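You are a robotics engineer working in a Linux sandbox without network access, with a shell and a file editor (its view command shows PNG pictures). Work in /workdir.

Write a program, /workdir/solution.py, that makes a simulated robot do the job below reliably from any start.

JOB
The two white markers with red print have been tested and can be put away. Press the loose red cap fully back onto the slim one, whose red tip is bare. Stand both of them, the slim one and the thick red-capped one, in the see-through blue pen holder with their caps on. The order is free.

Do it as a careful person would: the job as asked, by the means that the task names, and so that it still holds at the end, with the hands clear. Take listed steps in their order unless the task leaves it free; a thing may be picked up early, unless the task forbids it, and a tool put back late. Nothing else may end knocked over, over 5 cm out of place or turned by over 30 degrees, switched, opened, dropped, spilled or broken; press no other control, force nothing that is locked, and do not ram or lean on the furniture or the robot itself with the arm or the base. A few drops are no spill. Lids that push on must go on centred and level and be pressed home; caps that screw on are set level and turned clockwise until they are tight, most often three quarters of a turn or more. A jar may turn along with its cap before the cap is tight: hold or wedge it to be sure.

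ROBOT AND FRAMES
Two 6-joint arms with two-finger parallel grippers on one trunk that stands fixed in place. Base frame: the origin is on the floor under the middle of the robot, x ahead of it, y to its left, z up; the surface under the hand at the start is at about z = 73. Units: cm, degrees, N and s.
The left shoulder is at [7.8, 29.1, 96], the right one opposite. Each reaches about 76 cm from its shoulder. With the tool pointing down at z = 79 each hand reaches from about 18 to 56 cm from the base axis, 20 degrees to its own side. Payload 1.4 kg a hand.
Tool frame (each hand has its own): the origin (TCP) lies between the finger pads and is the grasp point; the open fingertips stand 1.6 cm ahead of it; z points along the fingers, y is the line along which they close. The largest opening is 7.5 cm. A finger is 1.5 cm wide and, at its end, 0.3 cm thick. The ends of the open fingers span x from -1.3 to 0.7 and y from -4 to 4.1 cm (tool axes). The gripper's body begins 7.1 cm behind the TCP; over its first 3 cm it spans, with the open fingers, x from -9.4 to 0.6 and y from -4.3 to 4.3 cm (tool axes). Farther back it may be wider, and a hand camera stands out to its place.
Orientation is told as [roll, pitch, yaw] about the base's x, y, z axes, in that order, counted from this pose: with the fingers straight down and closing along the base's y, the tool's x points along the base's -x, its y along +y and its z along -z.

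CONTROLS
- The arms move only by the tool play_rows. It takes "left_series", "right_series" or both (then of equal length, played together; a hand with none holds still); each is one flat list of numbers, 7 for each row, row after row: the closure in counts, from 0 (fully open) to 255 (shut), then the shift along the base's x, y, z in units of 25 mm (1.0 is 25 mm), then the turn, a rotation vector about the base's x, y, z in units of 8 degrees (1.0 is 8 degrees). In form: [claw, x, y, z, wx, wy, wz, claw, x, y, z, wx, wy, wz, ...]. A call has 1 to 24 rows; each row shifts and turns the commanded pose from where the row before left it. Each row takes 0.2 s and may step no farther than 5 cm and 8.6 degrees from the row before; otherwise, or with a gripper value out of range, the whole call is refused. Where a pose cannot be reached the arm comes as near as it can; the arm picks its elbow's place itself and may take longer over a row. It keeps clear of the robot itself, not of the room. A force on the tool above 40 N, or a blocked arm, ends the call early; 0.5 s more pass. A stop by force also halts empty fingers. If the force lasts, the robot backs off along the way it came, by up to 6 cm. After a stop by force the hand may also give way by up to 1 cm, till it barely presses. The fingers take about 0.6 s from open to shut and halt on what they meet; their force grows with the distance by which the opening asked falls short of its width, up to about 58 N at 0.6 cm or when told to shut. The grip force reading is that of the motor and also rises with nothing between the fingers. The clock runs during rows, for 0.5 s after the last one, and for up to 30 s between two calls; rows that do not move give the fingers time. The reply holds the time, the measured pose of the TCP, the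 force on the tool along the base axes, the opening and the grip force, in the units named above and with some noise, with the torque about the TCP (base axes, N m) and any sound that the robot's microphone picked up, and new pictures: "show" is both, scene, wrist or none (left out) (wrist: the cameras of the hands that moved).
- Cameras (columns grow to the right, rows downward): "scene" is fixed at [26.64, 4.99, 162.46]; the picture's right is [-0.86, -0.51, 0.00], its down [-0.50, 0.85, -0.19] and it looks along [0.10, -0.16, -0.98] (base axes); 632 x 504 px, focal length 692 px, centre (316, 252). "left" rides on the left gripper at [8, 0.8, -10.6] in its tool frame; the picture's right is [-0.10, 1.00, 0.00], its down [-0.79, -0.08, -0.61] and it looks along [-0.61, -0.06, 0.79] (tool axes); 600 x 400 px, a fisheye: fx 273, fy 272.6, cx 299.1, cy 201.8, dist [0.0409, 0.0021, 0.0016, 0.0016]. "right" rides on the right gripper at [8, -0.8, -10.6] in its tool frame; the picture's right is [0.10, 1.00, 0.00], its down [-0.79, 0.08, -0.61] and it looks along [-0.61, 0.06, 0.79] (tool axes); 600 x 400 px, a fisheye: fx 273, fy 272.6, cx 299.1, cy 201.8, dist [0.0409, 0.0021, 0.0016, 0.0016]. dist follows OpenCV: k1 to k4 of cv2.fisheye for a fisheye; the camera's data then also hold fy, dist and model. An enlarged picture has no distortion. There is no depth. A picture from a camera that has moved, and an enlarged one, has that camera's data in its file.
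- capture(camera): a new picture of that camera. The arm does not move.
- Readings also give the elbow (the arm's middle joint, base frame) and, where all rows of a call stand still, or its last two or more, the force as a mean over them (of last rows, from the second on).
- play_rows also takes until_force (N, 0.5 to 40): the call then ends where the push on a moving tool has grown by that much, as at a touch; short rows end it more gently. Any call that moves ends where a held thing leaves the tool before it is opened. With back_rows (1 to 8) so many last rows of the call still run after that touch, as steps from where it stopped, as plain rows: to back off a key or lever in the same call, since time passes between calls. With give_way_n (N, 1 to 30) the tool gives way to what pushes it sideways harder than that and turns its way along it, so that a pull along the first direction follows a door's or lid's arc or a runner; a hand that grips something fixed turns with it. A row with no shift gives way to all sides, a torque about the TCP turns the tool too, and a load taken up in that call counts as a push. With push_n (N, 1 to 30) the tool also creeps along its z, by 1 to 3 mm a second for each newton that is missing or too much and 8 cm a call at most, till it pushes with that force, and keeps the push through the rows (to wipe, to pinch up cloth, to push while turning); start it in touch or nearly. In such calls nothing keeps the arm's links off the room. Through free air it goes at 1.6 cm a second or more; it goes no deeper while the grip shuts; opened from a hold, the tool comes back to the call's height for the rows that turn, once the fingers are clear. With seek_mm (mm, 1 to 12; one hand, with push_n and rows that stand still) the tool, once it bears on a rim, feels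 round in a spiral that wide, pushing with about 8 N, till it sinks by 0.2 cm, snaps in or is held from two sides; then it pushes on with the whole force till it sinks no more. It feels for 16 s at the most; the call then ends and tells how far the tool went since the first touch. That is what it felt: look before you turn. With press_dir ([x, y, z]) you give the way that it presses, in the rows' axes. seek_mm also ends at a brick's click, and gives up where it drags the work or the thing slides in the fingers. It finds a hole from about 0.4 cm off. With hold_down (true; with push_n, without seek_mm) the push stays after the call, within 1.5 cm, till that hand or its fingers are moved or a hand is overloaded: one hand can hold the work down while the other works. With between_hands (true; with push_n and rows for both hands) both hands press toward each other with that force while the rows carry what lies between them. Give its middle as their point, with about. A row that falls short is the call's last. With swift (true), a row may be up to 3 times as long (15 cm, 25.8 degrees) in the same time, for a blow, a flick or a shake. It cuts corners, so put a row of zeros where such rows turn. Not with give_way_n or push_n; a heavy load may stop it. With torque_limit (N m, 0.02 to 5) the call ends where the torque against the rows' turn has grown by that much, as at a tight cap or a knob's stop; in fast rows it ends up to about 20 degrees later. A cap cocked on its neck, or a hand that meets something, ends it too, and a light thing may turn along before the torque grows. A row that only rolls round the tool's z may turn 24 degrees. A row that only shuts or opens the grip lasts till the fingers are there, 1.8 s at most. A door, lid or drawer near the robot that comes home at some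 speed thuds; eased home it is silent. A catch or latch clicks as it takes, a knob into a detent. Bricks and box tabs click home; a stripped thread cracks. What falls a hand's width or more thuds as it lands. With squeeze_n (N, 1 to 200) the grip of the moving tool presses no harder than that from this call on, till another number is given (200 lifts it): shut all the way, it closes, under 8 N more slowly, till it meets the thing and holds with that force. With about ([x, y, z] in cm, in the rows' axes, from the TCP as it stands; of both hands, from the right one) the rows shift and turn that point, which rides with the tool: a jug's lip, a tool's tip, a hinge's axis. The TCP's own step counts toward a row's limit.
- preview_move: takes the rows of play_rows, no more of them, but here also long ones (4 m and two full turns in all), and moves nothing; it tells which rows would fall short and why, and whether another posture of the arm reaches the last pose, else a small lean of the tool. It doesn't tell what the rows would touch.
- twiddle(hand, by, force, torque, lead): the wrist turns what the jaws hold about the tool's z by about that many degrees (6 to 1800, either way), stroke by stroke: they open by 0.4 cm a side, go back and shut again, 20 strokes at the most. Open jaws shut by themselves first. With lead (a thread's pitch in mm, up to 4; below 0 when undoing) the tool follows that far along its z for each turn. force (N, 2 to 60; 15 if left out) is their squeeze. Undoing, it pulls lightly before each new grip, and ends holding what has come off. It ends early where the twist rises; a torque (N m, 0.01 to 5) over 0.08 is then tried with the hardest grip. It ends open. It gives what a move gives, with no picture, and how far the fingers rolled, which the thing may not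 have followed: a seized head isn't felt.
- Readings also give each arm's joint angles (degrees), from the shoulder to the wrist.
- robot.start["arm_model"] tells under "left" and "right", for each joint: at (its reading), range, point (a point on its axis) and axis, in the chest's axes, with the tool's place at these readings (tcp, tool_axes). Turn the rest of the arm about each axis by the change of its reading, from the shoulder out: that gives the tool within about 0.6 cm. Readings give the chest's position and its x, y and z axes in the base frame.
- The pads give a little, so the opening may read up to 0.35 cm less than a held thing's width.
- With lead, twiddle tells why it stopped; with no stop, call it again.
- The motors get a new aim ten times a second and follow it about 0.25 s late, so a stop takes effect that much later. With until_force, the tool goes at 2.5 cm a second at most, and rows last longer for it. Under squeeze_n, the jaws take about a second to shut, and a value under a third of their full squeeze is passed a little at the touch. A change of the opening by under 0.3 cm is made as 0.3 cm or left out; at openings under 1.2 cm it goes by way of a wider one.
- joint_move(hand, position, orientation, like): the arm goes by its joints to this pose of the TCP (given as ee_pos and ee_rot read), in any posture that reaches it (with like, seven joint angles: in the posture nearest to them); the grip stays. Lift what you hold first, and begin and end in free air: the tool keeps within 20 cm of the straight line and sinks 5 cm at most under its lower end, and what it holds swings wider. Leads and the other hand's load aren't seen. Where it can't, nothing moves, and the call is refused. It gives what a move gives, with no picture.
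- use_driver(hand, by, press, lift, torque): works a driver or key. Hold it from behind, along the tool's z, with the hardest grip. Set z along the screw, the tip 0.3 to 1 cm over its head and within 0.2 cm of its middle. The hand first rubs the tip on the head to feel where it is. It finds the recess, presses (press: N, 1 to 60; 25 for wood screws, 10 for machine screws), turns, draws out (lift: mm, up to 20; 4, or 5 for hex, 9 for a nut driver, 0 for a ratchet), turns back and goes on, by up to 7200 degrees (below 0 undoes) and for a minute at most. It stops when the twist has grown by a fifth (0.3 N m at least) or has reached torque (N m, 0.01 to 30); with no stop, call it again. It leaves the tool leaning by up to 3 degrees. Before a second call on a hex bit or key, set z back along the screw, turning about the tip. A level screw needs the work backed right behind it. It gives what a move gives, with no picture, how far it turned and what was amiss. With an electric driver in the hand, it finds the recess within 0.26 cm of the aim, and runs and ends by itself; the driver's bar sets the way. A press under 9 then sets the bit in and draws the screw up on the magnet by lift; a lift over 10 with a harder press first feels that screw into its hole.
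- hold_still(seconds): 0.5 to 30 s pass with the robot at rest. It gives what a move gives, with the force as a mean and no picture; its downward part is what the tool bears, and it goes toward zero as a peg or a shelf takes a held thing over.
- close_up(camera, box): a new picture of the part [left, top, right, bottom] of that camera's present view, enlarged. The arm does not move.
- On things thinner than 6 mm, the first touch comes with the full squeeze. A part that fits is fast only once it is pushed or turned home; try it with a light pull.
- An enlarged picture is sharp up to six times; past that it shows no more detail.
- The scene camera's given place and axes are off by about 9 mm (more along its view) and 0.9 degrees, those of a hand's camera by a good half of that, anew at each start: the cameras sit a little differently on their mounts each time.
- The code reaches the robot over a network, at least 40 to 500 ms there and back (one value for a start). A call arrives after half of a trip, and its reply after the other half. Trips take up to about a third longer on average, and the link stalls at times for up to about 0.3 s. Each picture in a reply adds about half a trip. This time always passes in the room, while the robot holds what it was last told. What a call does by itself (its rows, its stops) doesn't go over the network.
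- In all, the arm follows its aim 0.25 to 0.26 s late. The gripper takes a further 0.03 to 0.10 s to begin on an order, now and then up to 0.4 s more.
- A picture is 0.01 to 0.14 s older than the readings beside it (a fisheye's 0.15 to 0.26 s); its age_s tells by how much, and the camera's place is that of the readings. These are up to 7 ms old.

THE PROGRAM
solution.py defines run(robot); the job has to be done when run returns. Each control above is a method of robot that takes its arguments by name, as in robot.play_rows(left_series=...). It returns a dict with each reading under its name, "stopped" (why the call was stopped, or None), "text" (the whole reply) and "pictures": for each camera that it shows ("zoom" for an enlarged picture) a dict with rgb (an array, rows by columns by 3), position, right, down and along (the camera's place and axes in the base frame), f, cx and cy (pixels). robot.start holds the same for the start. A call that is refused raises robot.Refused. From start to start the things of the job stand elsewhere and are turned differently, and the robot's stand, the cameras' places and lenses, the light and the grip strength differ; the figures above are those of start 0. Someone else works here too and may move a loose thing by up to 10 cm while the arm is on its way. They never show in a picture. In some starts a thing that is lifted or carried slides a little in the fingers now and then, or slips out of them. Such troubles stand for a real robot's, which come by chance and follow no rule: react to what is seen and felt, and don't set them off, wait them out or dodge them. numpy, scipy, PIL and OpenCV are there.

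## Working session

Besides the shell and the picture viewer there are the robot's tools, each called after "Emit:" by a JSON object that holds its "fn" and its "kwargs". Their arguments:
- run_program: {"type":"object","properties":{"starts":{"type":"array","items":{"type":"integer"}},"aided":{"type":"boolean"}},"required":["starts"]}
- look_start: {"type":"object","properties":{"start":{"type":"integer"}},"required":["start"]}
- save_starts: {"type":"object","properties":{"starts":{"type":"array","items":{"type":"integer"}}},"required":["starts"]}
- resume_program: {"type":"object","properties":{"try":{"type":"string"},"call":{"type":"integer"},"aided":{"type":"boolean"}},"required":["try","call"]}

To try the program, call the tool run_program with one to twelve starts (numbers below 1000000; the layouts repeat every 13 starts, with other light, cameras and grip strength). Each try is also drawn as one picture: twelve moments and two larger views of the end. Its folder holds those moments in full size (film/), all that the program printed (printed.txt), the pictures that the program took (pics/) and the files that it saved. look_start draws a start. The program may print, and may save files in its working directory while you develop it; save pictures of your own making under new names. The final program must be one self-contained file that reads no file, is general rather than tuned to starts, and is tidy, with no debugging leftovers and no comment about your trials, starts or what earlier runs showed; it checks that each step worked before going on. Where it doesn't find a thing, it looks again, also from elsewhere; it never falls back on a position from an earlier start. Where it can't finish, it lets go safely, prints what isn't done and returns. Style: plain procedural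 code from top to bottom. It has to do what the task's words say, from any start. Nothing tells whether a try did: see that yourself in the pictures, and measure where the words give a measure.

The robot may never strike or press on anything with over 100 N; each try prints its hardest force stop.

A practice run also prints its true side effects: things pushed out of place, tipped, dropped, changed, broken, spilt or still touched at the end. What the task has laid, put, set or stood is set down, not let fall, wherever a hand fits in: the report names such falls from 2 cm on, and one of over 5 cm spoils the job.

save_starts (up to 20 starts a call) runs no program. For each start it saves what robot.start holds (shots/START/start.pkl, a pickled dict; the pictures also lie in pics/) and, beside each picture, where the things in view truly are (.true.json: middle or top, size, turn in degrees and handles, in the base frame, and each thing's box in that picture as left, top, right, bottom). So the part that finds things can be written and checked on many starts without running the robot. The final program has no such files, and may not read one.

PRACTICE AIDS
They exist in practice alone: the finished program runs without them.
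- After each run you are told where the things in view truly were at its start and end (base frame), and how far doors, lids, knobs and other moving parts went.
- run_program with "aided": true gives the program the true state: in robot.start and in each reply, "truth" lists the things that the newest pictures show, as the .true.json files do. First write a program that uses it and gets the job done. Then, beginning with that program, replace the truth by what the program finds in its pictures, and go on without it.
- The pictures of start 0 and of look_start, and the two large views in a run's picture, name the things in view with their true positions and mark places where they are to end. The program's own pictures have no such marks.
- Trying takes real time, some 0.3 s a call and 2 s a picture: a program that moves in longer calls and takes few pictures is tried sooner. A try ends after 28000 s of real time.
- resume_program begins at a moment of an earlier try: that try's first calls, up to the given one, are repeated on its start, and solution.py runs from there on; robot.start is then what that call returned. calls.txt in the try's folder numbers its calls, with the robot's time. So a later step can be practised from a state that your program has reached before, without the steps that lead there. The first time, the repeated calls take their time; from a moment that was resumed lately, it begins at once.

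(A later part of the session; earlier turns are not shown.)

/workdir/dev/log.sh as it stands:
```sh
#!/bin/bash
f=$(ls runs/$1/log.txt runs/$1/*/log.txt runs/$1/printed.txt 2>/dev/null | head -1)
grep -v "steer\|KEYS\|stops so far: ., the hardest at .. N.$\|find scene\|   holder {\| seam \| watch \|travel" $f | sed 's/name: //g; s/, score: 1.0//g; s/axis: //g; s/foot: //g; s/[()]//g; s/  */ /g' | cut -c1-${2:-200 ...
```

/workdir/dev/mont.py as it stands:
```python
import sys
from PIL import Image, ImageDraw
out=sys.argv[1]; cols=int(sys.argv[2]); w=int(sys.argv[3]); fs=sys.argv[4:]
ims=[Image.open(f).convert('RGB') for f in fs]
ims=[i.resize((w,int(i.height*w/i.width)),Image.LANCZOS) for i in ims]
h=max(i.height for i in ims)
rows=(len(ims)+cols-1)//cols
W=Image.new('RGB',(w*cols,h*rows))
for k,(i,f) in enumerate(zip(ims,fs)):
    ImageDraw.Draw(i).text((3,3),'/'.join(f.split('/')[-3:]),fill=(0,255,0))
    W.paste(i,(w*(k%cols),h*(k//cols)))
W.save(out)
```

View /workdir/runs/029_start607/film.png

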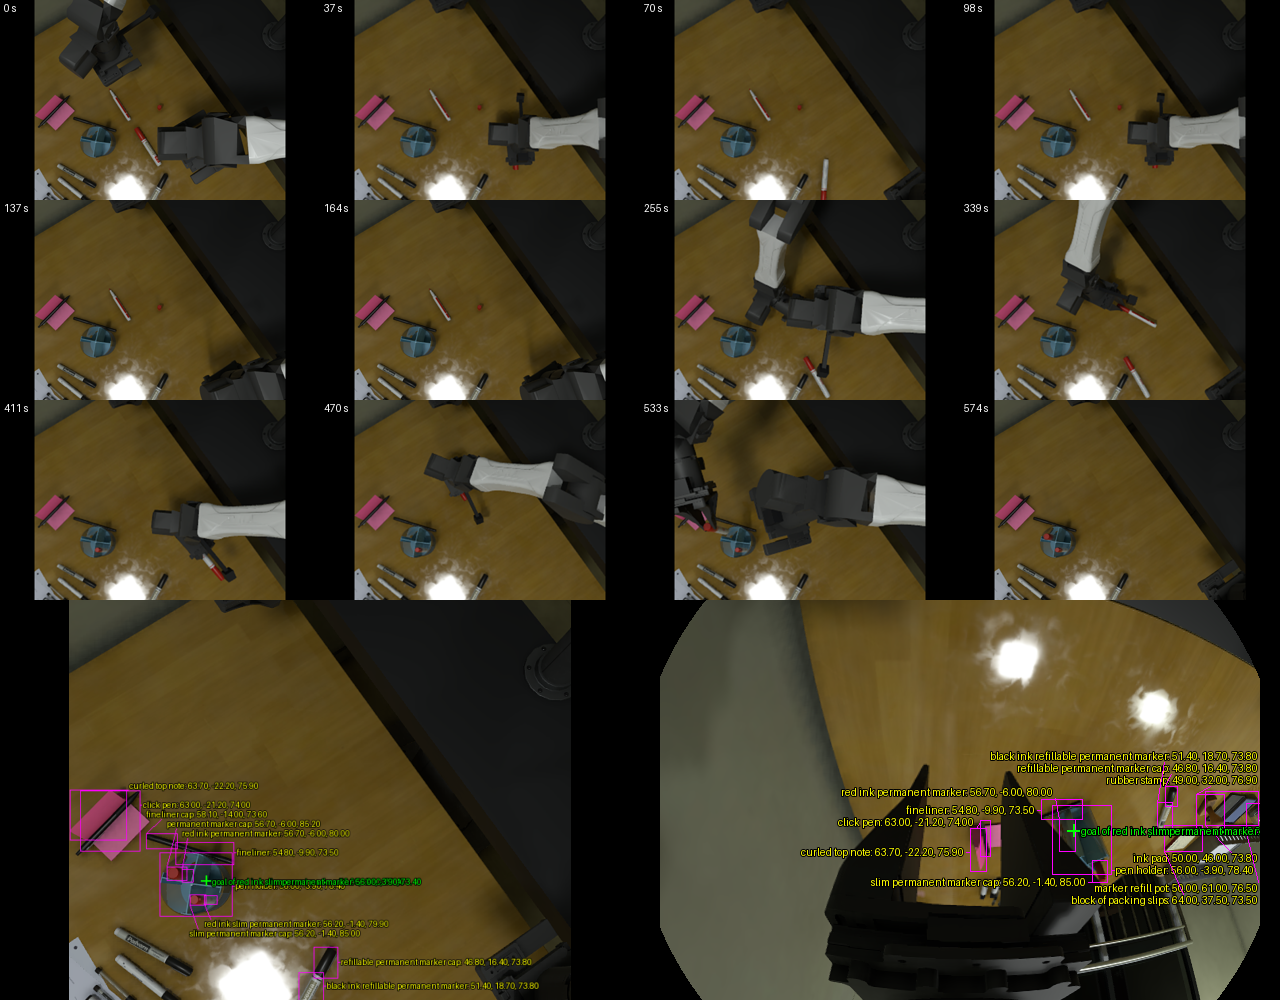

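```bash
cd /workdir; dev/log.sh 029_start609 200 | sed -n '1,/\[75|59\] FAILED/p' | grep -v "clip" | cut -c1-200 | head -40; grep -A12 "\[47|40\]\|\[4[0-9]|3[89]\] travel" runs/029_start609/log.txt | grep "steer\|travel" | head -12 | cut -c1-200; echo; dev/log.sh 029_start611 200 | sed -n '/\[65|52\] grip/,/\[99|71\]/p' | cut -c1-200; grep "\[8[0-9]|6[0-4]\]" runs/029_start611/log.txt | cut -c1-250; ls runs/029_start609/fit_01[0-5]* runs/029_start611/fit_0[12]*
```

```text
[0|0] mount [-0.25 0.49 0.51] 0.42
[0|0] mount [-0.32 0.05 0.21] 0.36
[3|7] SURVEY [ 52.17 -12.4 83.9 ] [thick mid [42.07 -0.57 73.85] axis [-0.01 -1. 0. ] score 0.78, bare mid [ 42.33 -17.45 73.65] axis [-0.01 -1. 0. ] score 0.93, cap mid [32.12 -8.73 75.15] axis [0. 0
[3|7] take thick 3.00, right, {thick, [10.85, 0. , 5.96], [-0.91, 0. , -0.41]}, [ 0.99, -0.01, 0.12] easy 1.5
[3|7] stage thick 1.49, left, {thick, [ 4.38, 0. , -0.25], [-0.97, 0. , 0.26]}, [ 0.99, -0.01, 0.12]
[9|9] pick thick mid [39.07 0.06 73.56] axis [ 0.05 -1. -0. ] score 0.85 at [42.28 2.05 82.47] aside 0
[12|11] pick thick mid [39.45 0.27 73.34] axis [ 0.06 -1. -0.01] score 0.76 at [38.52 2.56 77.31] aside 0
[18|16] touch 0.55
[19|17] gap 1.53
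[21|19] grip left {thick, [ 4.38, 0. , -0.25], [-0.97, 0. , 0.26]} -> {thick, [ 4.65, 0.01, -0.29], [-0.96, -0.01, 0.27], score: 0.48} gap 1.53
[21|19] put down 0.36
[37|28] set down -0.18
[44|37] SURVEY [ 52.17 -12.4 83.9 ] [thick mid [34.96 17.56 73.85] axis [0.55 0.84 0. ] score 0.93, bare mid [ 42.33 -17.44 73.65] axis [-0.01 -1. 0. ] score 0.93, cap mid [32.11 -8.7 75.15] axis [0. 
[44|37] take thick 0.16, left, {thick, [10.85, 0. , 5.96], [-0.91, 0. , -0.41]}, [-0.84, 0.55, 0. ]
[50|39] pick thick mid [32.91 17.31 73.93] axis [0.48 0.88 0. ] score 0.82 at [37.94 22.08 82.2 ] aside 0
[52|41] pick thick mid [33.14 17.5 73.73] axis [ 0.48 0.88 -0.01] score 0.82 at [36.55 21.7 79.02] aside 0
[55|43] gap 4.02
[58|45] FAILED store_marker thick,
[61|51] SURVEY [ 52.17 -12.4 83.9 ] [thick mid [34.96 17.56 73.85] axis [0.55 0.84 0. ] score 0.93, bare mid [ 42.32 -17.45 73.65] axis [-0.01 -1. 0. ] score 0.93, cap mid [32.11 -8.71 75.15] axis [0.
[61|51] take thick 0.13, left, {thick, [10.85, 0. , 5.96], [-0.91, 0. , -0.41]}, [-0.84, 0.55, 0. ] easy 0.14
[67|53] pick thick mid [32.91 17.34 73.92] axis [0.48 0.88 0. ] score 0.82 at [37.81 22.14 82.13] aside 0
[69|55] pick thick mid [33.13 17.46 73.72] axis [ 0.48 0.88 -0.01] score 0.84 at [36.6 21.75 79.01] aside 0
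[72|57] gap 4.02
[75|59] FAILED store_marker thick,

[65|52] grip right {thick, [10.85, 0. , 5.96], [-0.91, 0. , -0.41]} -> {thick, [11.19, 0.49, 6.11], [-0.91, -0.02, -0.41], score: 0.80} gap 1.6
[65|52] insertion right 1.42, [-0.72, 2.35, 0. ], [-0.87, 0.5 , 0. ]
[65|52] lookouts [4.17, [ 37.41, 1.69, 104.71], [50.71, 7.68, 96.85]]
[73|55] grip right {thick, [11.19, 0.49, 6.11], [-0.91, -0.02, -0.41], score: 0.80} -> {thick, [11.34, 0.33, 6.3 ], [-0.91, -0.02, -0.42], score: 0.54} gap 1.6
[80|59] offset [-0.4 0.94 5.76] resid [-0. 0.09 0.01 -0.08] tilts [-0.8 3.21] lean [-3.18 1.51 0. ]
[80|59] part 1
[89|64] FAILED store_marker thick,
[93|69] clip [-1. -0.05 0. ]
[93|69] SURVEY [55.44 -4.6 83.9 ] [bare mid [ 45.53 -14.62 73.65] axis [ 0. -1. 0.] score 0.94, cap mid [35.56 -6.28 75.15] axis [0. 0. 1.] score 0.91]
[93|69] insertion right 1.22, [-0.72, 2.35, 0. ], [-0.87, 0.5 , 0. ]
[93|69] lookouts [4.42, [ 33.92, -1.06, 101.85], [48.64, 6.67, 96.85]]
[99|71] grip right {thick, [11.34, 0.33, 6.3 ], [-0.91, -0.02, -0.42], score: 0.54} -> {thick, [11.33, 0.27, 6.35], [-0.9 , -0.01, -0.43], score: 0.54} gap 1.6
[82|60]       steer r by [ 1.14 -1.28 -0.02] off [-0.1   0.27 -0.28] 0.6 lag [ 0.1  -0.01 -0.22] w [0.5 1.  1.  1.1 0.1 0.5] Fz -0.7
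[84|61]       steer r by [ 0.1  -0.27 -3.98] off [0.01 0.01 0.04] 0.5 lag [ 0.01 -0.06 -0.65] w [0.5 1.  0.9 0.9 0.  0.9] Fz 2.2
[84|62]    seam 0.93 body 0.55
[84|62]    watch {top: ([ 57.93, -11.03,  81.95]), spin: (258.41), score: 0.57, axis: ([0.02, 0.  , 1.  ])} thick mid [56.42 -6.95 93.08] axis [ 0.04 -0.04  1.  ] score 0.93 own thick mid [55.73 -3.68 92.05] axis [ 0.04 -0.03  1.  ] score 0.55
[86|63]       steer r by [0.   0.   3.58] off [ 0.13 -0.08 -0.51] 0.8 lag [-0.1   0.02  1.17] w [0.3 1.7 0.5 0.5 0.  0.9] Fz -3.1
[86|63] travel left [25. 30. 95.] rows 10 spare 6.35
[89|64]    travel lag 0.21
[89|64] FAILED store_marker (thick,)
[89|64] travel right [ 31. -24.  88.] rows 14 spare 0.3
runs/029_start609/fit_010_bare.jpg
runs/029_start609/fit_011_cap.jpg
runs/029_start609/fit_012_thick.jpg
runs/029_start609/fit_013_thick.jpg
runs/029_start609/fit_014_holder.jpg
runs/029_start609/fit_015_thick.jpg
runs/029_start611/fit_010_bare.jpg
runs/029_start611/fit_011_cap.jpg
runs/029_start611/fit_012_thick.jpg
runs/029_start611/fit_013_thick.jpg
runs/029_start611/fit_014_thick.jpg
runs/029_start611/fit_015_thick.jpg
runs/029_start611/fit_016_holder.jpg
runs/029_start611/fit_017_thick.jpg
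runs/029_start611/fit_018_thick.jpg
runs/029_start611/fit_019_holder.jpg
runs/029_start611/fit_020_thick.jpg
runs/029_start611/fit_021_thick.jpg
runs/029_start611/fit_022_holder.jpg
runs/029_start611/fit_023_thick.jpg
runs/029_start611/fit_024_thick.jpg
runs/029_start611/fit_025_holder.jpg
runs/029_start611/fit_026_bare.jpg
runs/029_start611/fit_027_cap.jpg
runs/029_start611/fit_028_thick.jpg
runs/029_start611/fit_029_holder.jpg
```

View /workdir/runs/029_start609/film.png

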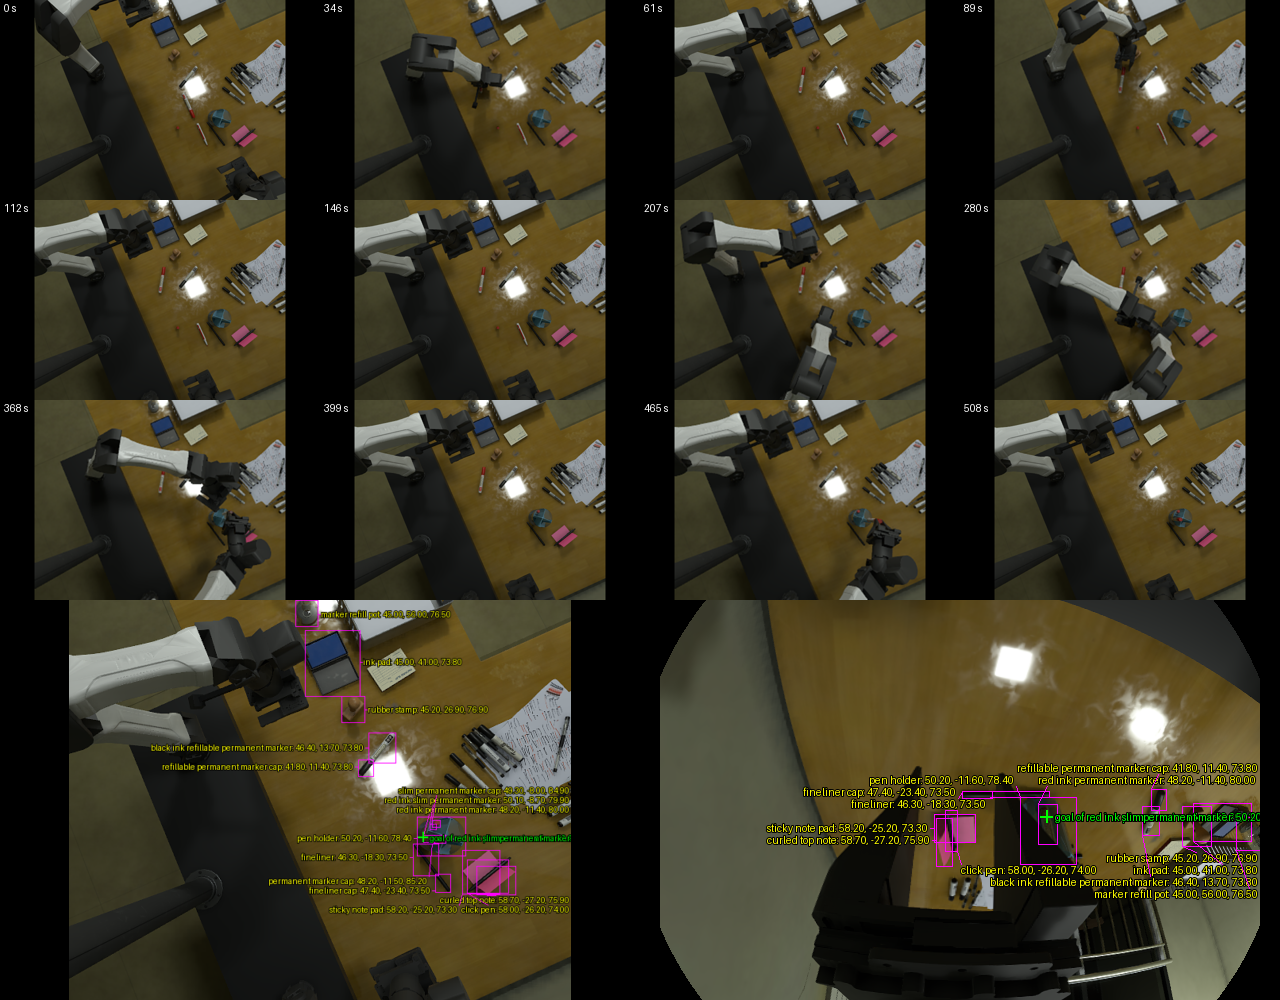

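```bash
cd /workdir; grep -n "capping\|stand \|leant" runs/029_start609/log.txt | head -6 | cut -c1-220; grep -B8 -m1 "leant" runs/029_start609/log.txt | cut -c1-220; grep -l leant runs/*/log.txt; grep -h "^\[.*\] capping" runs/02[89]*/log.txt | cut -c1-150; ls runs/029_start609/film; python3 dev/mont.py /tmp/m.png 3 560 runs/029_start607/fit_02{8,9}_*.jpg runs/029_start611/fit_0{19,22}_*.jpg runs/029_start609/fit_01{2,3}_*.jpg
```

```text
230:[230|181] capping ((2.00), ([31.,  2., 73.]), ([0.93, 0.37, 0.  ]), ([ 0.82, -0.57,  0.  ]))
242:[245|192] TEXT [the right forearm leant on something, up to 4 N]
244:[246|193] TEXT [the right forearm leant on something, up to 6 N]
246:[247|194] TEXT [the right forearm leant on something, up to 5 N]
248:[247|194] stand 0.89
250:[252|195] TEXT [the right forearm leant on something, up to 6 N]
[238|184]       steer r by [-0.09 -0.02 -1.59] off [0.16 0.13 0.19] 0.5 lag [ 0.05  0.08 -0.05] w [0.3 1.1 0.1 1.3 0.4 0. ] Fz 1.5
[239|185]       steer r by [-0.16 -0.13 -0.4 ] off [0.14 0.17 0.19] 0.5 lag [-0.1  -0.11 -0.37] w [0.3 1.  0.8 1.7 0.7 0.2] Fz 4.6
[240|186]       steer r by [-0.14 -0.17 -0.4 ] off [0.04 0.02 0.16] 0.4 lag [-0.15 -0.13 -0.53] w [0.3 1.2 0.4 0.9 0.9 0. ] Fz 3.9
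[241|187]       steer r by [-0.04 -0.02 -0.4 ] off [-0.07 -0.02  0.01] 0.7 lag [ 0.01 -0.07 -0.45] w [0.3 1.2 0.4 0.3 1.  0.2] Fz 1.6
[242|188]       steer r by [ 0.07  0.02 -0.4 ] off [-0.    0.02  0.01] 0.3 lag [ 0.05 -0.06 -0.45] w [0.3 1.3 0.2 0.9 0.8 0. ] Fz 2.7
[243|189]       steer r by [ 0.   -0.02 -0.4 ] off [ 0.02  0.04 -0.01] 0.4 lag [-0.13 -0.15 -0.27] w [0.4 1.3 0.1 0.2 0.8 0. ] Fz 2.4
[244|190]       steer r by [-0.02 -0.04 -0.4 ] off [0.06 0.01 0.05] 0.1 lag [-0.19 -0.16 -0.31] w [0.4 1.3 0.  0.  0.8 0. ] Fz 3.8
[244|191]       steer r by [-0.06 -0.01 -0.4 ] off [0.15 0.11 0.28] 1.1 lag [-0.33 -0.26 -0.58] w [0.4 1.8 0.  0.  0.8 0. ] Fz 3.4
[245|192] TEXT [the right forearm leant on something, up to 4 N]
runs/029_start609/log.txt
[177|147] capping ((2.32), ([31.,  0., 73.]), ([0.95, 0.31, 0.  ]), ([ 0.77, -0.64,  0.  ]))
[217|148] capping ((1.47), ([31.,  8., 73.]), ([0.87, 0.5 , 0.  ]), ([ 0.82, -0.57,  0.  ]))
[189|156] capping ((1.53), ([33.,  6., 73.]), ([0.9 , 0.44, 0.  ]), ([ 0.82, -0.57,  0.  ]))
[173|147] capping ((1.67), ([31.,  8., 73.]), ([0.87, 0.5 , 0.  ]), ([ 0.82, -0.57,  0.  ]))
[155|117] capping ((1.19), ([33., 10., 73.]), ([0.87, 0.5 , 0.  ]), ([ 0.87, -0.5 ,  0.  ]))
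[164|116] capping ((2.21), ([27.,  6., 73.]), ([0.87, 0.5 , 0.  ]), ([ 0.87, -0.5 ,  0.  ]))
[186|151] capping ((1.97), ([33.,  2., 73.]), ([0.93, 0.37, 0.  ]), ([ 0.77, -0.64,  0.  ]))
[135|123] capping ((2.31), ([29., 10., 73.]), ([0.87, 0.5 , 0.  ]), ([ 0.82, -0.57,  0.  ]))
[172|154] capping ((1.97), ([33.,  4., 73.]), ([0.93, 0.37, 0.  ]), ([ 0.77, -0.64,  0.  ]))
[189|153] capping ((2.29), ([29.,  2., 73.]), ([0.93, 0.37, 0.  ]), ([ 0.82, -0.57,  0.  ]))
[206|148] capping ((1.42), ([31.,  8., 73.]), ([0.87, 0.5 , 0.  ]), ([ 0.87, -0.5 ,  0.  ]))
[218|140] capping ((1.94), ([31.,  2., 73.]), ([0.93, 0.37, 0.  ]), ([ 0.82, -0.57,  0.  ]))
[240|151] capping ((5.67), ([37., -8., 73.]), ([0.95, 0.31, 0.  ]), ([ 0.87, -0.5 ,  0.  ]))
[143|117] capping ((1.36), ([31.,  8., 73.]), ([0.87, 0.5 , 0.  ]), ([ 0.87, -0.5 ,  0.  ]))
[183|134] capping ((1.39), ([31.,  8., 73.]), ([0.87, 0.5 , 0.  ]), ([ 0.87, -0.5 ,  0.  ]))
[187|158] capping ((1.37), ([31.,  8., 73.]), ([0.87, 0.5 , 0.  ]), ([ 0.82, -0.57,  0.  ]))
[200|167] capping ((1.94), ([31.,  2., 73.]), ([0.93, 0.37, 0.  ]), ([ 0.77, -0.64,  0.  ]))
[231|188] capping ((1.54), ([33.,  6., 73.]), ([0.9 , 0.44, 0.  ]), ([ 0.82, -0.57,  0.  ]))
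[179|147] capping ((1.86), ([33.,  0., 73.]), ([0.95, 0.31, 0.  ]), ([ 0.82, -0.57,  0.  ]))
[230|181] capping ((2.00), ([31.,  2., 73.]), ([0.93, 0.37, 0.  ]), ([ 0.82, -0.57,  0.  ]))
[179|142] capping ((1.26), ([33., 10., 73.]), ([0.87, 0.5 , 0.  ]), ([ 0.87, -0.5 ,  0.  ]))
[185|132] capping ((1.63), ([33.,  6., 73.]), ([0.9 , 0.44, 0.  ]), ([ 0.82, -0.57,  0.  ]))
[207|149] capping ((1.24), ([33., 10., 73.]), ([0.87, 0.5 , 0.  ]), ([ 0.82, -0.57,  0.  ]))
00_0s.png
01_34s.png
02_61s.png
03_89s.png
04_112s.png
05_146s.png
06_207s.png
07_280s.png
08_368s.png
09_399s.png
10_465s.png
11_508s.png
```

View /tmp/m.png

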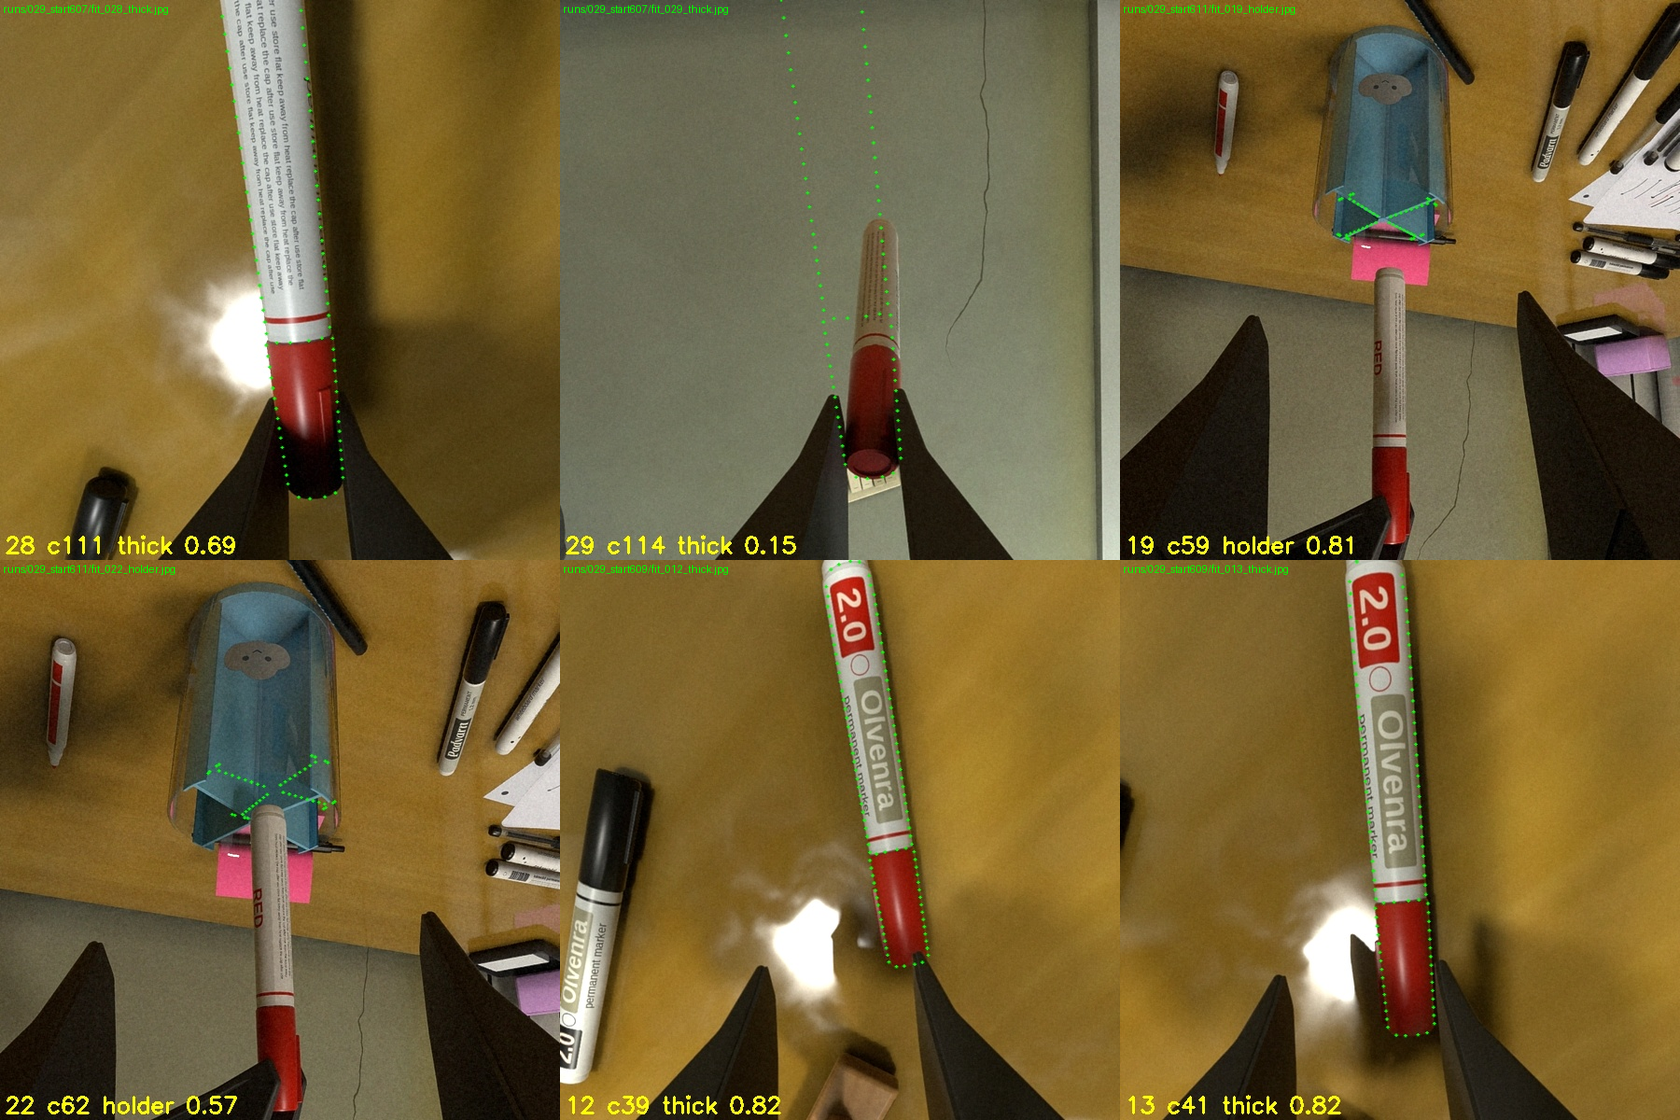

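```bash
cd /workdir; sed -n '/\[530|429\]    grip/,$p' runs/029_start607/log.txt | cut -c1-200 | grep -v "travel"; sed -n '/\[169|142\] put down/,/\[190|160\]/p' runs/029_start607/log.txt | cut -c1-200 | head -20;  grep -h "  floor\|  rim" runs/029*/log.txt | awk '{printf "%s %s; ", $2, $3}'; echo; grep -h "   seam" runs/02[89]*/log.txt | awk '{print $5}' | sort -n | tr '\n' ' '
```

```text
[530|429]    grip right {name: thick, foot: ([10.68, -0.17,  5.89]), axis: ([-0.91,  0.01, -0.4 ]), score: 0.80} -> {name: thick, foot: ([10.83, -0.16,  5.95]), axis: ([-0.92,  0.01, -0.4 ]), score: 0
[533|431]    seam 0.93 body 0.61
[533|431]    watch {top: ([55.49, -3.61, 82.89]), spin: (51.22), score: 0.90, axis: ([0.06, 0.03, 1.  ])} thick mid [55.58 -5.47 98.04] axis [0.03 0.04 1.  ] score 0.93 own thick mid [55.81 -5.94 98.1
[536|433]    seam 0.93 body 0.39
[536|433]    watch {top: ([55.31, -3.56, 83.6 ]), spin: (51.08), score: 0.70, axis: ([0.08, 0.02, 1.  ])} thick mid [56.04 -6.07 98.58] axis [0.08 0.03 1.  ] score 0.93 own thick mid [55.82 -5.92 98.1
[536|433]    offset [-0.7   0.1   8.15] resid [-0.  0.  0. -0.] tilts [ 0.27 -0.45] lean [ 0.47 -0.38 -0.  ]
[536|433]    part 1
[538|434]       steer r by [ 0.61 -0.02  0.  ] off [0.08 0.13 0.04] 0.3 lag [ 0.19 -0.09 -0.15] w [0.3 1.4 0.5 1.  0.1 0.6] Fz -4.0
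[540|435]       steer r by [-0.08 -0.13 -6.69] off [ 0.14 -0.03  0.35] 0.7 lag [ 0.16 -0.06 -0.62] w [0.2 1.5 0.9 1.2 0.2 0.2] Fz 1.5
[541|436]       steer r by [-0.14  0.03 -0.35] off [-0.02  0.04  0.04] 0.3 lag [ 0.08  0.1  -0.66] w [0.2 1.6 0.8 1.  0.4 0.3] Fz 1.6
[541|437]    seam 0.93 body 0.6
[541|437]    watch {top: ([55.7 , -3.69, 83.32]), spin: (59.60), score: 0.63, axis: ([ 0.01, -0.05,  1.  ])} thick mid [56.06 -5.85 91.93] axis [0.08 0.03 1.  ] score 0.93 own thick mid [56.46 -5.92 9
[541|437] enter miss [-0.7   0.1   8.15] surprise [-0.49 -0.21  0.14]
[543|438]       steer r by [ 0.51  0.17 -0.5 ] off [-0.07  0.05 -0.34] 0.3 lag [0.42 0.13 0.19] w [0.2 1.3 1.1 0.6 0.6 0.3] Fz -1.4
[544|439]       steer r by [ 0.07 -0.05 -0.5 ] off [0.06 0.06 0.18] 0.3 lag [-0.05 -0.03 -0.72] w [0.2 1.1 2.  1.4 0.8 0.3] Fz 2.8
[545|440]       steer r by [-0.06 -0.06 -0.5 ] off [-0.05 -0.03 -0.22] 0.2 lag [ 0.   -0.   -0.49] w [0.2 0.9 1.8 1.3 0.9 0.2] Fz 1.7
[546|441]       steer r by [ 0.05  0.03 -0.5 ] off [ 0.01 -0.07  0.18] 0.1 lag [-0.03  0.07 -0.67] w [0.3 1.1 1.9 1.5 1.  0.1] Fz 2.3
[547|442]       steer r by [-0.01  0.07 -0.5 ] off [-0.03 -0.01  0.02] 0.2 lag [-0.    0.08 -0.69] w [0.3 1.1 2.1 1.9 1.  0.1] Fz 0.4
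[547|443]       steer r by [ 0.03  0.01 -0.5 ] off [-0.13 -0.02 -0.08] 0.1 lag [ 0.11  0.1  -0.61] w [0.3 1.3 1.4 1.5 0.9 0.1] Fz 1.0
[548|444]       steer r by [ 0.13  0.02 -0.22] off [0.1  0.14 0.35] 0.9 lag [0.4  0.26 0.09] w [0.3 1.5 1.4 0.9 0.7 0.2] Fz 0.3
[550|445]       steer r by [-0.1  -0.14 -0.35] off [ 0.28 -0.12  0.32] 0.6 lag [ 0.11 -0.02 -0.52] w [0.1 1.5 1.  1.2 0.7 0. ] Fz 2.5
[551|446]       steer r by [-0.28  0.12 -0.32] off [-0.26 -0.03 -0.39] 1.0 lag [-0.12  0.04 -0.78] w [0.1 1.3 1.  0.3 0.7 0. ] Fz 1.4
[551|446]    rim -2.19
[552|447]       steer r by [ 0.26  0.03 -1.81] off [-0.01 -0.   -0.02] 0.1 lag [-0.05  0.06 -0.68] w [0.1 1.3 1.  0.5 0.5 0. ] Fz 2.7
[553|448]       steer r by [ 0.01  0.   -2.48] off [-0.01  0.12  0.01] 0.2 lag [-0.19  0.03 -0.62] w [0.1 1.2 1.2 0.4 0.5 0. ] Fz 2.1
[555|449]       steer r by [ 0.01 -0.12 -2.51] off [ 0.03 -0.09 -0.05] 0.3 lag [-0.17  0.03 -0.61] w [0.1 1.3 1.  0.4 0.2 0. ] Fz 0.9
[556|450]       steer r by [-0.03  0.09 -0.4 ] off [-0.12  0.03 -0.02] 0.2 lag [-0.13  0.12 -0.56] w [0.1 1.4 0.7 0.2 0.1 0. ] Fz 0.6
[557|451]       steer r by [ 0.12 -0.03 -0.4 ] off [0.09 0.14 0.1 ] 0.3 lag [ 0.16  0.05 -0.23] w [0.1 1.3 0.4 0.2 0.2 0. ] Fz -0.3
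[558|452]       steer r by [-0.09 -0.14 -0.4 ] off [0.14 0.06 0.21] 0.4 lag [-0.18 -0.05 -0.68] w [0.1 1.3 0.7 0.1 0.3 0. ] Fz 0.1
[559|453]       steer r by [-0.14 -0.06 -0.4 ] off [0.07 0.02 0.24] 0.3 lag [-0.26 -0.07 -0.91] w [0.1 1.4 0.8 0.2 0.4 0. ] Fz 2.7
[560|454]       steer r by [-0.07 -0.02 -0.4 ] off [0.16 0.01 0.38] 0.4 lag [-0.43 -0.08 -1.29] w [0.1 1.7 1.1 0.2 0.6 0. ] Fz 3.7
[560|454]    floor 0.36
[564|457]       steer r by [-1.55 -4.29  3.04] off [0.34 0.05 0.15] 0.5 lag [-0.25  0.01  0.49] w [0.2 1.5 1.  0.4 0.5 0.2] Fz -2.5
[564|458]    in holder left thick mid [55.77 -5.89 80.07] axis [0.08 0.05 1.  ] score 0.69
[570|462]    holder {top: ([56.18, -3.15, 84.5 ]), spin: (49.46), score: 0.94, axis: ([-0.,  0.,  1.])}
[570|463]    find scene rough 0.38 slim mid [54.93 -7.75 73.65] axis [-1.    0.01  0.  ] score 0.19
[570|464]    find scene rough 0.3 slim mid [ 66.77 -22.65  73.65] axis [-1.    0.01  0.  ] score 0.20
[570|465]    find scene rough 0.29 slim mid [ 68.35 -21.73  73.65] axis [ 0.79 -0.62  0.  ] score 0.13
[570|466]    find scene rough 0.32 thick mid [60.2  -6.03 73.85] axis [ 0.4  -0.92  0.  ] score 0.16
[570|467]    find scene rough 0.25 thick mid [ 64.76 -18.75  73.85] axis [ 0.78 -0.63  0.  ] score 0.11
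[570|468]    find scene rough 0.23 thick mid [ 66.29 -20.43  73.85] axis [-0.89 -0.45  0.  ] score 0.19
[570|468] SURVEY [56.29 -3.24 83.9 ] []
[570|468] FAILED look_for_strays ([slim, thick],)
[169|142] put down 5.89
[169|142] travel left [41.03 12.84 78.9 ] rows 24 spare 0.3
[175|143]    travel lag 0.73
[177|144]       steer l by [ 0.23 -0.13 -2.88] off [ 0.09 -0.07  0.28] 0.7 lag [-0.13  0.11 -1.09] w [0.4 1.5 0.4 0.3 0.7 0.7] Fz 3.6
[178|145]       steer l by [-0.09  0.07 -0.4 ] off [0.05 0.04 0.05] 0.4 lag [-0.19  0.07 -1.13] w [0.3 1.9 0.  0.  0.7 0.3] Fz 3.7
[179|146]       steer l by [-0.05 -0.04 -0.4 ] off [-0.08  0.1  -0.18] 0.4 lag [-0.25 -0.22 -0.95] w [0.3 1.7 0.1 0.1 0.8 0.6] Fz 3.1
[180|147]       steer l by [ 0.08 -0.1  -0.4 ] off [-0.05  0.08  0.1 ] 0.4 lag [-0.19 -0.31 -1.06] w [0.4 1.7 0.  0.5 0.8 0.7] Fz 2.7
[180|148]       steer l by [ 0.05 -0.08 -0.4 ] off [ 0.02 -0.02  0.17] 0.1 lag [-0.22 -0.28 -1.23] w [0.4 1.8 0.1 0.8 0.  0.7] Fz 4.1
[181|149]       steer l by [-0.02  0.02 -0.4 ] off [0.04 0.01 0.26] 0.2 lag [-0.16 -0.09 -1.49] w [0.4 2.1 0.3 1.2 0.1 0.7] Fz 5.1
[182|150]       steer l by [-0.04 -0.01 -0.4 ] off [0.04 0.02 0.37] 0.1 lag [-0.17 -0.1  -1.86] w [0.4 2.5 0.3 1.7 0.3 0.7] Fz 7.4
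[183|151]       steer l by [-0.04 -0.02 -0.4 ] off [0.06 0.02 0.36] 0.1 lag [-0.24 -0.12 -2.21] w [0.4 2.9 0.5 2.2 0.4 0.7] Fz 8.0
[183|151]    set down 0.41
[187|154]       steer l by [0. 0. 5.] off [-0.07 -0.07 -0.55] 0.7 lag [ 0.38 -0.22  0.73] w [0.4 1.8 0.8 1.8 0.  0.7] Fz -2.2
[187|154] travel left [25. 30. 95.] rows 13 spare 0.3
[190|155]    travel lag 0.16
[190|157]    holder {top: ([56.17, -3.17, 84.48]), spin: (49.35), score: 0.91, axis: ([-0., -0.,  1.])}
[190|158]    find scene rough 0.96 thick mid [42.69 18.59 73.85] axis [-0.06 -1.    0.  ] score 0.94
[190|159]    find scene rough 0.82 bare mid [ 45.28 -10.91  73.65] axis [-0. -1.  0.] score 0.96
[190|160]    clip [-0.99 -0.1   0.  ]
rim -1.78; floor 0.3; rim -1.65; floor 0.02; rim -1.82; floor -0.13; rim -1.96; floor -0.06; rim -1.69; floor 0.19; rim -1.83; floor 0.11; rim -1.81; floor 0.31; rim 0.62; rim -1.75; floor 0.24; rim -1.79; floor 0.61; rim -1.72; floor -1.38; rim -1.69; floor 0.12; rim -1.86; floor 0.25; rim -1.79; floor 0.27; rim -2.19; floor 0.36; rim -1.83; floor 0.02; rim -1.87; floor -0.07; rim -1.83; floor 0.66; rim -1.85; floor 0.13; rim -1.68; floor 0.15; rim -1.72; floor 0.15; rim -1.81; floor 0.03; rim -2.0; floor 0.7; rim -2.03; floor 0.1; rim -1.72; floor 0.13; 
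0.23 0.26 0.26 0.38 0.39 0.39 0.41 0.41 0.41 0.41 0.42 0.42 0.43 0.43 0.44 0.44 0.44 0.44 0.44 0.45 0.46 0.46 0.47 0.48 0.48 0.48 0.48 0.48 0.49 0.5 0.5 0.5 0.51 0.51 0.52 0.52 0.53 0.53 0.53 0.54 0.54 0.55 0.55 0.55 0.56 0.56 0.56 0.56 0.56 0.57 0.57 0.57 0.57 0.57 0.57 0.58 0.58 0.58 0.58 0.58 0.58 0.58 0.58 0.59 0.59 0.59 0.59 0.6 0.6 0.6 0.6 0.6 0.6 0.6 0.6 0.6 0.6 0.6 0.61 0.61 0.61 0.61 0.61 0.61 0.61 0.61 0.61 0.61 0.62 0.62 0.62 0.63 0.63 0.63 0.63 0.63 0.63 0.63 0.63 0.63 0.63 0.64 0.64 0.64 0.64 0.64 0.64 0.64 0.65 0.65 0.65 0.65 0.65 0.66 0.66 0.66 0.66 0.66 0.66 0.67 0.67 0.67 0.67 0.67 0.68 0.68 0.69 0.69 0.69 0.69 0.7 0.7 0.7 0.7 0.71 0.71 0.71 0.71 0.71 0.72 0.76 0.76 0.76 0.79 0.81 0.83 0.84 
```

```bash
cd /workdir; cp solution.py /tmp/solution_029.py; cp -r src src_before_ctx10; cat > solution.py <<'EOF'
def run(robot):
    print(robot.hold_still(seconds=1)["text"][:300])
EOF
sed -n '57,60p;150,154p;360,363p;407,410p' runs/029_start607/calls.txt; grep -c thud runs/029*/log.txt
```

```text
57 65.0 s close_up
58 67.8 s play_rows
59 70.5 s play_rows
60 70.6 s capture
150 182.4 s play_rows
151 183.3 s play_rows
152 184.3 s play_rows
153 185.6 s play_rows
154 187.2 s play_rows
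360 440.1 s play_rows
361 442.2 s play_rows
362 445.7 s play_rows
363 445.8 s capture
407 499.4 s play_rows
408 501.2 s play_rows
409 504.6 s play_rows
410 504.8 s capture
runs/029_start600/log.txt:0
runs/029_start601/log.txt:0
runs/029_start602/log.txt:0
runs/029_start603/log.txt:0
runs/029_start605/log.txt:0
runs/029_start606/log.txt:0
runs/029_start607/log.txt:0
runs/029_start608/log.txt:0
runs/029_start609/log.txt:0
runs/029_start610/log.txt:0
runs/029_start611/log.txt:0
runs/029_start612/log.txt:0
```

Emit:
{"fn": "resume_program", "kwargs": {"try": "029_start607", "call": 64}}

```text
start 607: the program ran to its end; ended at 75 s after 1 calls; force stops 0; side effects: marker red/cap was dropped, not set down; picture: runs/030_start607/film.png
truly, at the start (base frame, cm): red ink permanent marker middle [44.8, 5.4, 73.8], turned 179.0 degrees; pen holder top [56.0, -3.9, 73.4], turned 9.0 degrees; red ink slim permanent marker middle [45.0, -11.6, 73.6], turned 180.0 degrees; slim permanent marker cap middle [34.9, -3.0, 75.1], turned 180.0 degrees; permanent marker cap middle [44.7, 0.3, 73.8], turned 179.0 degrees; refillable permanent marker cap middle [46.8, 16.4, 73.8], turned 117.0 degrees; fineliner middle [54.8, -9.9, 73.5], turned -142.0 degrees; pen holder middle [56.0, -3.9, 78.4], turned 9.0 degrees; fineliner cap middle [58.1, -14.0, 73.6], turned -141.0 degrees; black ink refillable permanent marker middle [51.4, 18.7, 73.8], turned 117.0 degrees; curled top note middle [63.7, -22.2, 75.9], its own corners [[68.0, -21.7, 79.0], [59.7, -23.8, 79.0], [59.8, -24.6, 73.6], [68.2, -22.5, 73.6]], 36% lying open; rubber stamp middle [49.0, 32.0, 76.9], turned -160.0 degrees; sticky note pad middle [63.2, -20.2, 73.3], turned -166.0 degrees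; click pen middle [63.0, -21.2, 74.0], turned 104.0 degrees; click pen button middle [69.4, -19.7, 74.0], slid to -0.0 (shut 0.0, open 0.8); black ink slim permanent marker middle [68.3, -0.2, 73.7], turned 28.0 degrees
truly, at the end (base frame, cm): red ink permanent marker middle [41.1, 20.0, 73.8], turned 141.0 degrees; pen holder top [56.0, -3.9, 73.4], turned 9.0 degrees; red ink slim permanent marker middle [45.0, -11.6, 73.6], turned 180.0 degrees; permanent marker cap middle [44.4, 24.1, 73.9], turned 141.0 degrees; rubber stamp middle [49.0, 32.0, 76.9], turned -160.0 degrees; refillable permanent marker cap middle [46.8, 16.4, 73.8], turned 117.0 degrees; slim permanent marker cap middle [34.9, -3.0, 75.1], turned 180.0 degrees; black ink refillable permanent marker middle [51.4, 18.7, 73.8], turned 117.0 degrees; ink pad middle [50.0, 46.0, 73.8], turned 180.0 degrees; fineliner middle [54.8, -9.9, 73.5], turned -142.0 degrees; fineliner cap middle [58.1, -14.0, 73.6], turned -141.0 degrees; curled top note middle [63.7, -22.2, 75.9], its own corners [[68.0, -21.7, 79.0], [59.7, -23.8, 79.0], [59.8, -24.6, 73.6], [68.2, -22.5, 73.6]], 36% lying open; pen holder middle [56.0, -3.9, 78.4], turned 9.0 degrees; marker refill pot middle [50.0, 61.0, 76.5], turned -120.0 degrees; click pen middle [63.0, -21.2, 74.0], turned 104.0 degrees; sticky note pad middle [63.2, -20.2, 73.3], turned -166.0 degrees
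truly, parts that move: click pen button slides from 0 (shut) to 8 (open) mm: -0 at the start, -0 to -0 on the way, -0 at the end
time: 74.5
left_ee_pos: [25.17, 29.83, 95.14]
left_ee_rot: [-0.3, -9.9, 0.1]
left_ft_force: [2.1, -1.1, 2.6]
left_mean force: [2.3, -0.81, 1.06]
left_torque: [-0.04, 0.01, 0.0]
left_finger_gap: 4.01
left_grip_force: 0.1
left_joint angles: [0.2, -17.1, 0.0, 124.7, 62.6, 89.8, 0.3]
left_elbow: [0.2, 3
```

```bash
cd /workdir; cp /tmp/solution_029.py solution.py; cat dev/refit.py; cat dev/sub.py; cat build.sh; cat dev/x5.py | head -30
```

```text
import sys,pickle,glob,os,json; sys.path.insert(0,'/workdir/dev')
exec(''.join(open(f'/workdir/src/{n}.py').read() for n in('a_base','dbg','b_vision')))
from pic import load
os.system('rm -rf /tmp/f; mkdir /tmp/f'); FITDIR[0]='/tmp/f/'
_c={}
def case(run,n):
    """view and args of fit n of a run"""
    d=glob.glob(f'/workdir/runs/{run}*')[0]
    pos,cx,f,chk,a=pickle.load(open(f'{d}/arg_{n:03d}.pkl','rb'))
    if d not in _c: _c[d]=[(j[:-5],json.load(open(j))) for j in sorted(glob.glob(d+'/pics/*.json')) if 'true' not in j]
    for p,j in _c[d]:
        if np.allclose(j['position'],pos,atol=0.02) and abs(j['f']-f)<0.5:
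            v=load(p)
            if int(v['rgb'][::7,::7].astype(int).sum())==chk: return make_view(v),a
    raise KeyError(n)
def sub(f,*pairs):
    s=open(f).read()
    for a,b in zip(pairs[::2],pairs[1::2]):
        assert s.count(a)>=1,(f,a)
        s=s.replace(a,b)
    open(f,'w').write(s)
#!/bin/bash
cd /workdir; cat src/a_base.py src/dbg.py src/b_vision.py src/c_motion.py src/d_look.py src/e_plan.py src/f_job.py src/g_run.py $@ > solution.py; python3 -m py_compile solution.py && wc -l solution.py


def run(robot):
    state.update(robot=robot, reply=robot.start)
    def shot(tag):
        for cam, box in (("left", [200, 80, 400, 280]),):
            r = robot.close_up(camera=cam, box=box)
            cv2.imwrite(f"x_{tag}_{cam}.jpg", np.clip(r["pictures"]["zoom"]["rgb"][:, :, ::-1] * 1.6, 0, 255).astype(np.uint8))
            debug_count(r); debug_truth("slim permanent marker cap")
    shot("0")
    for i, gap in enumerate((3.2, 2.6, 2.0, 1.5, 0)):
        state["reply"] = robot.play_rows(left_series=[255 * (1 - gap / 7.5), 0, 0, 0, 0, 0, 0] * 2, squeeze_n=20)
        debug(gap, finger_gap("left"))
        shot(str(i + 1))
```

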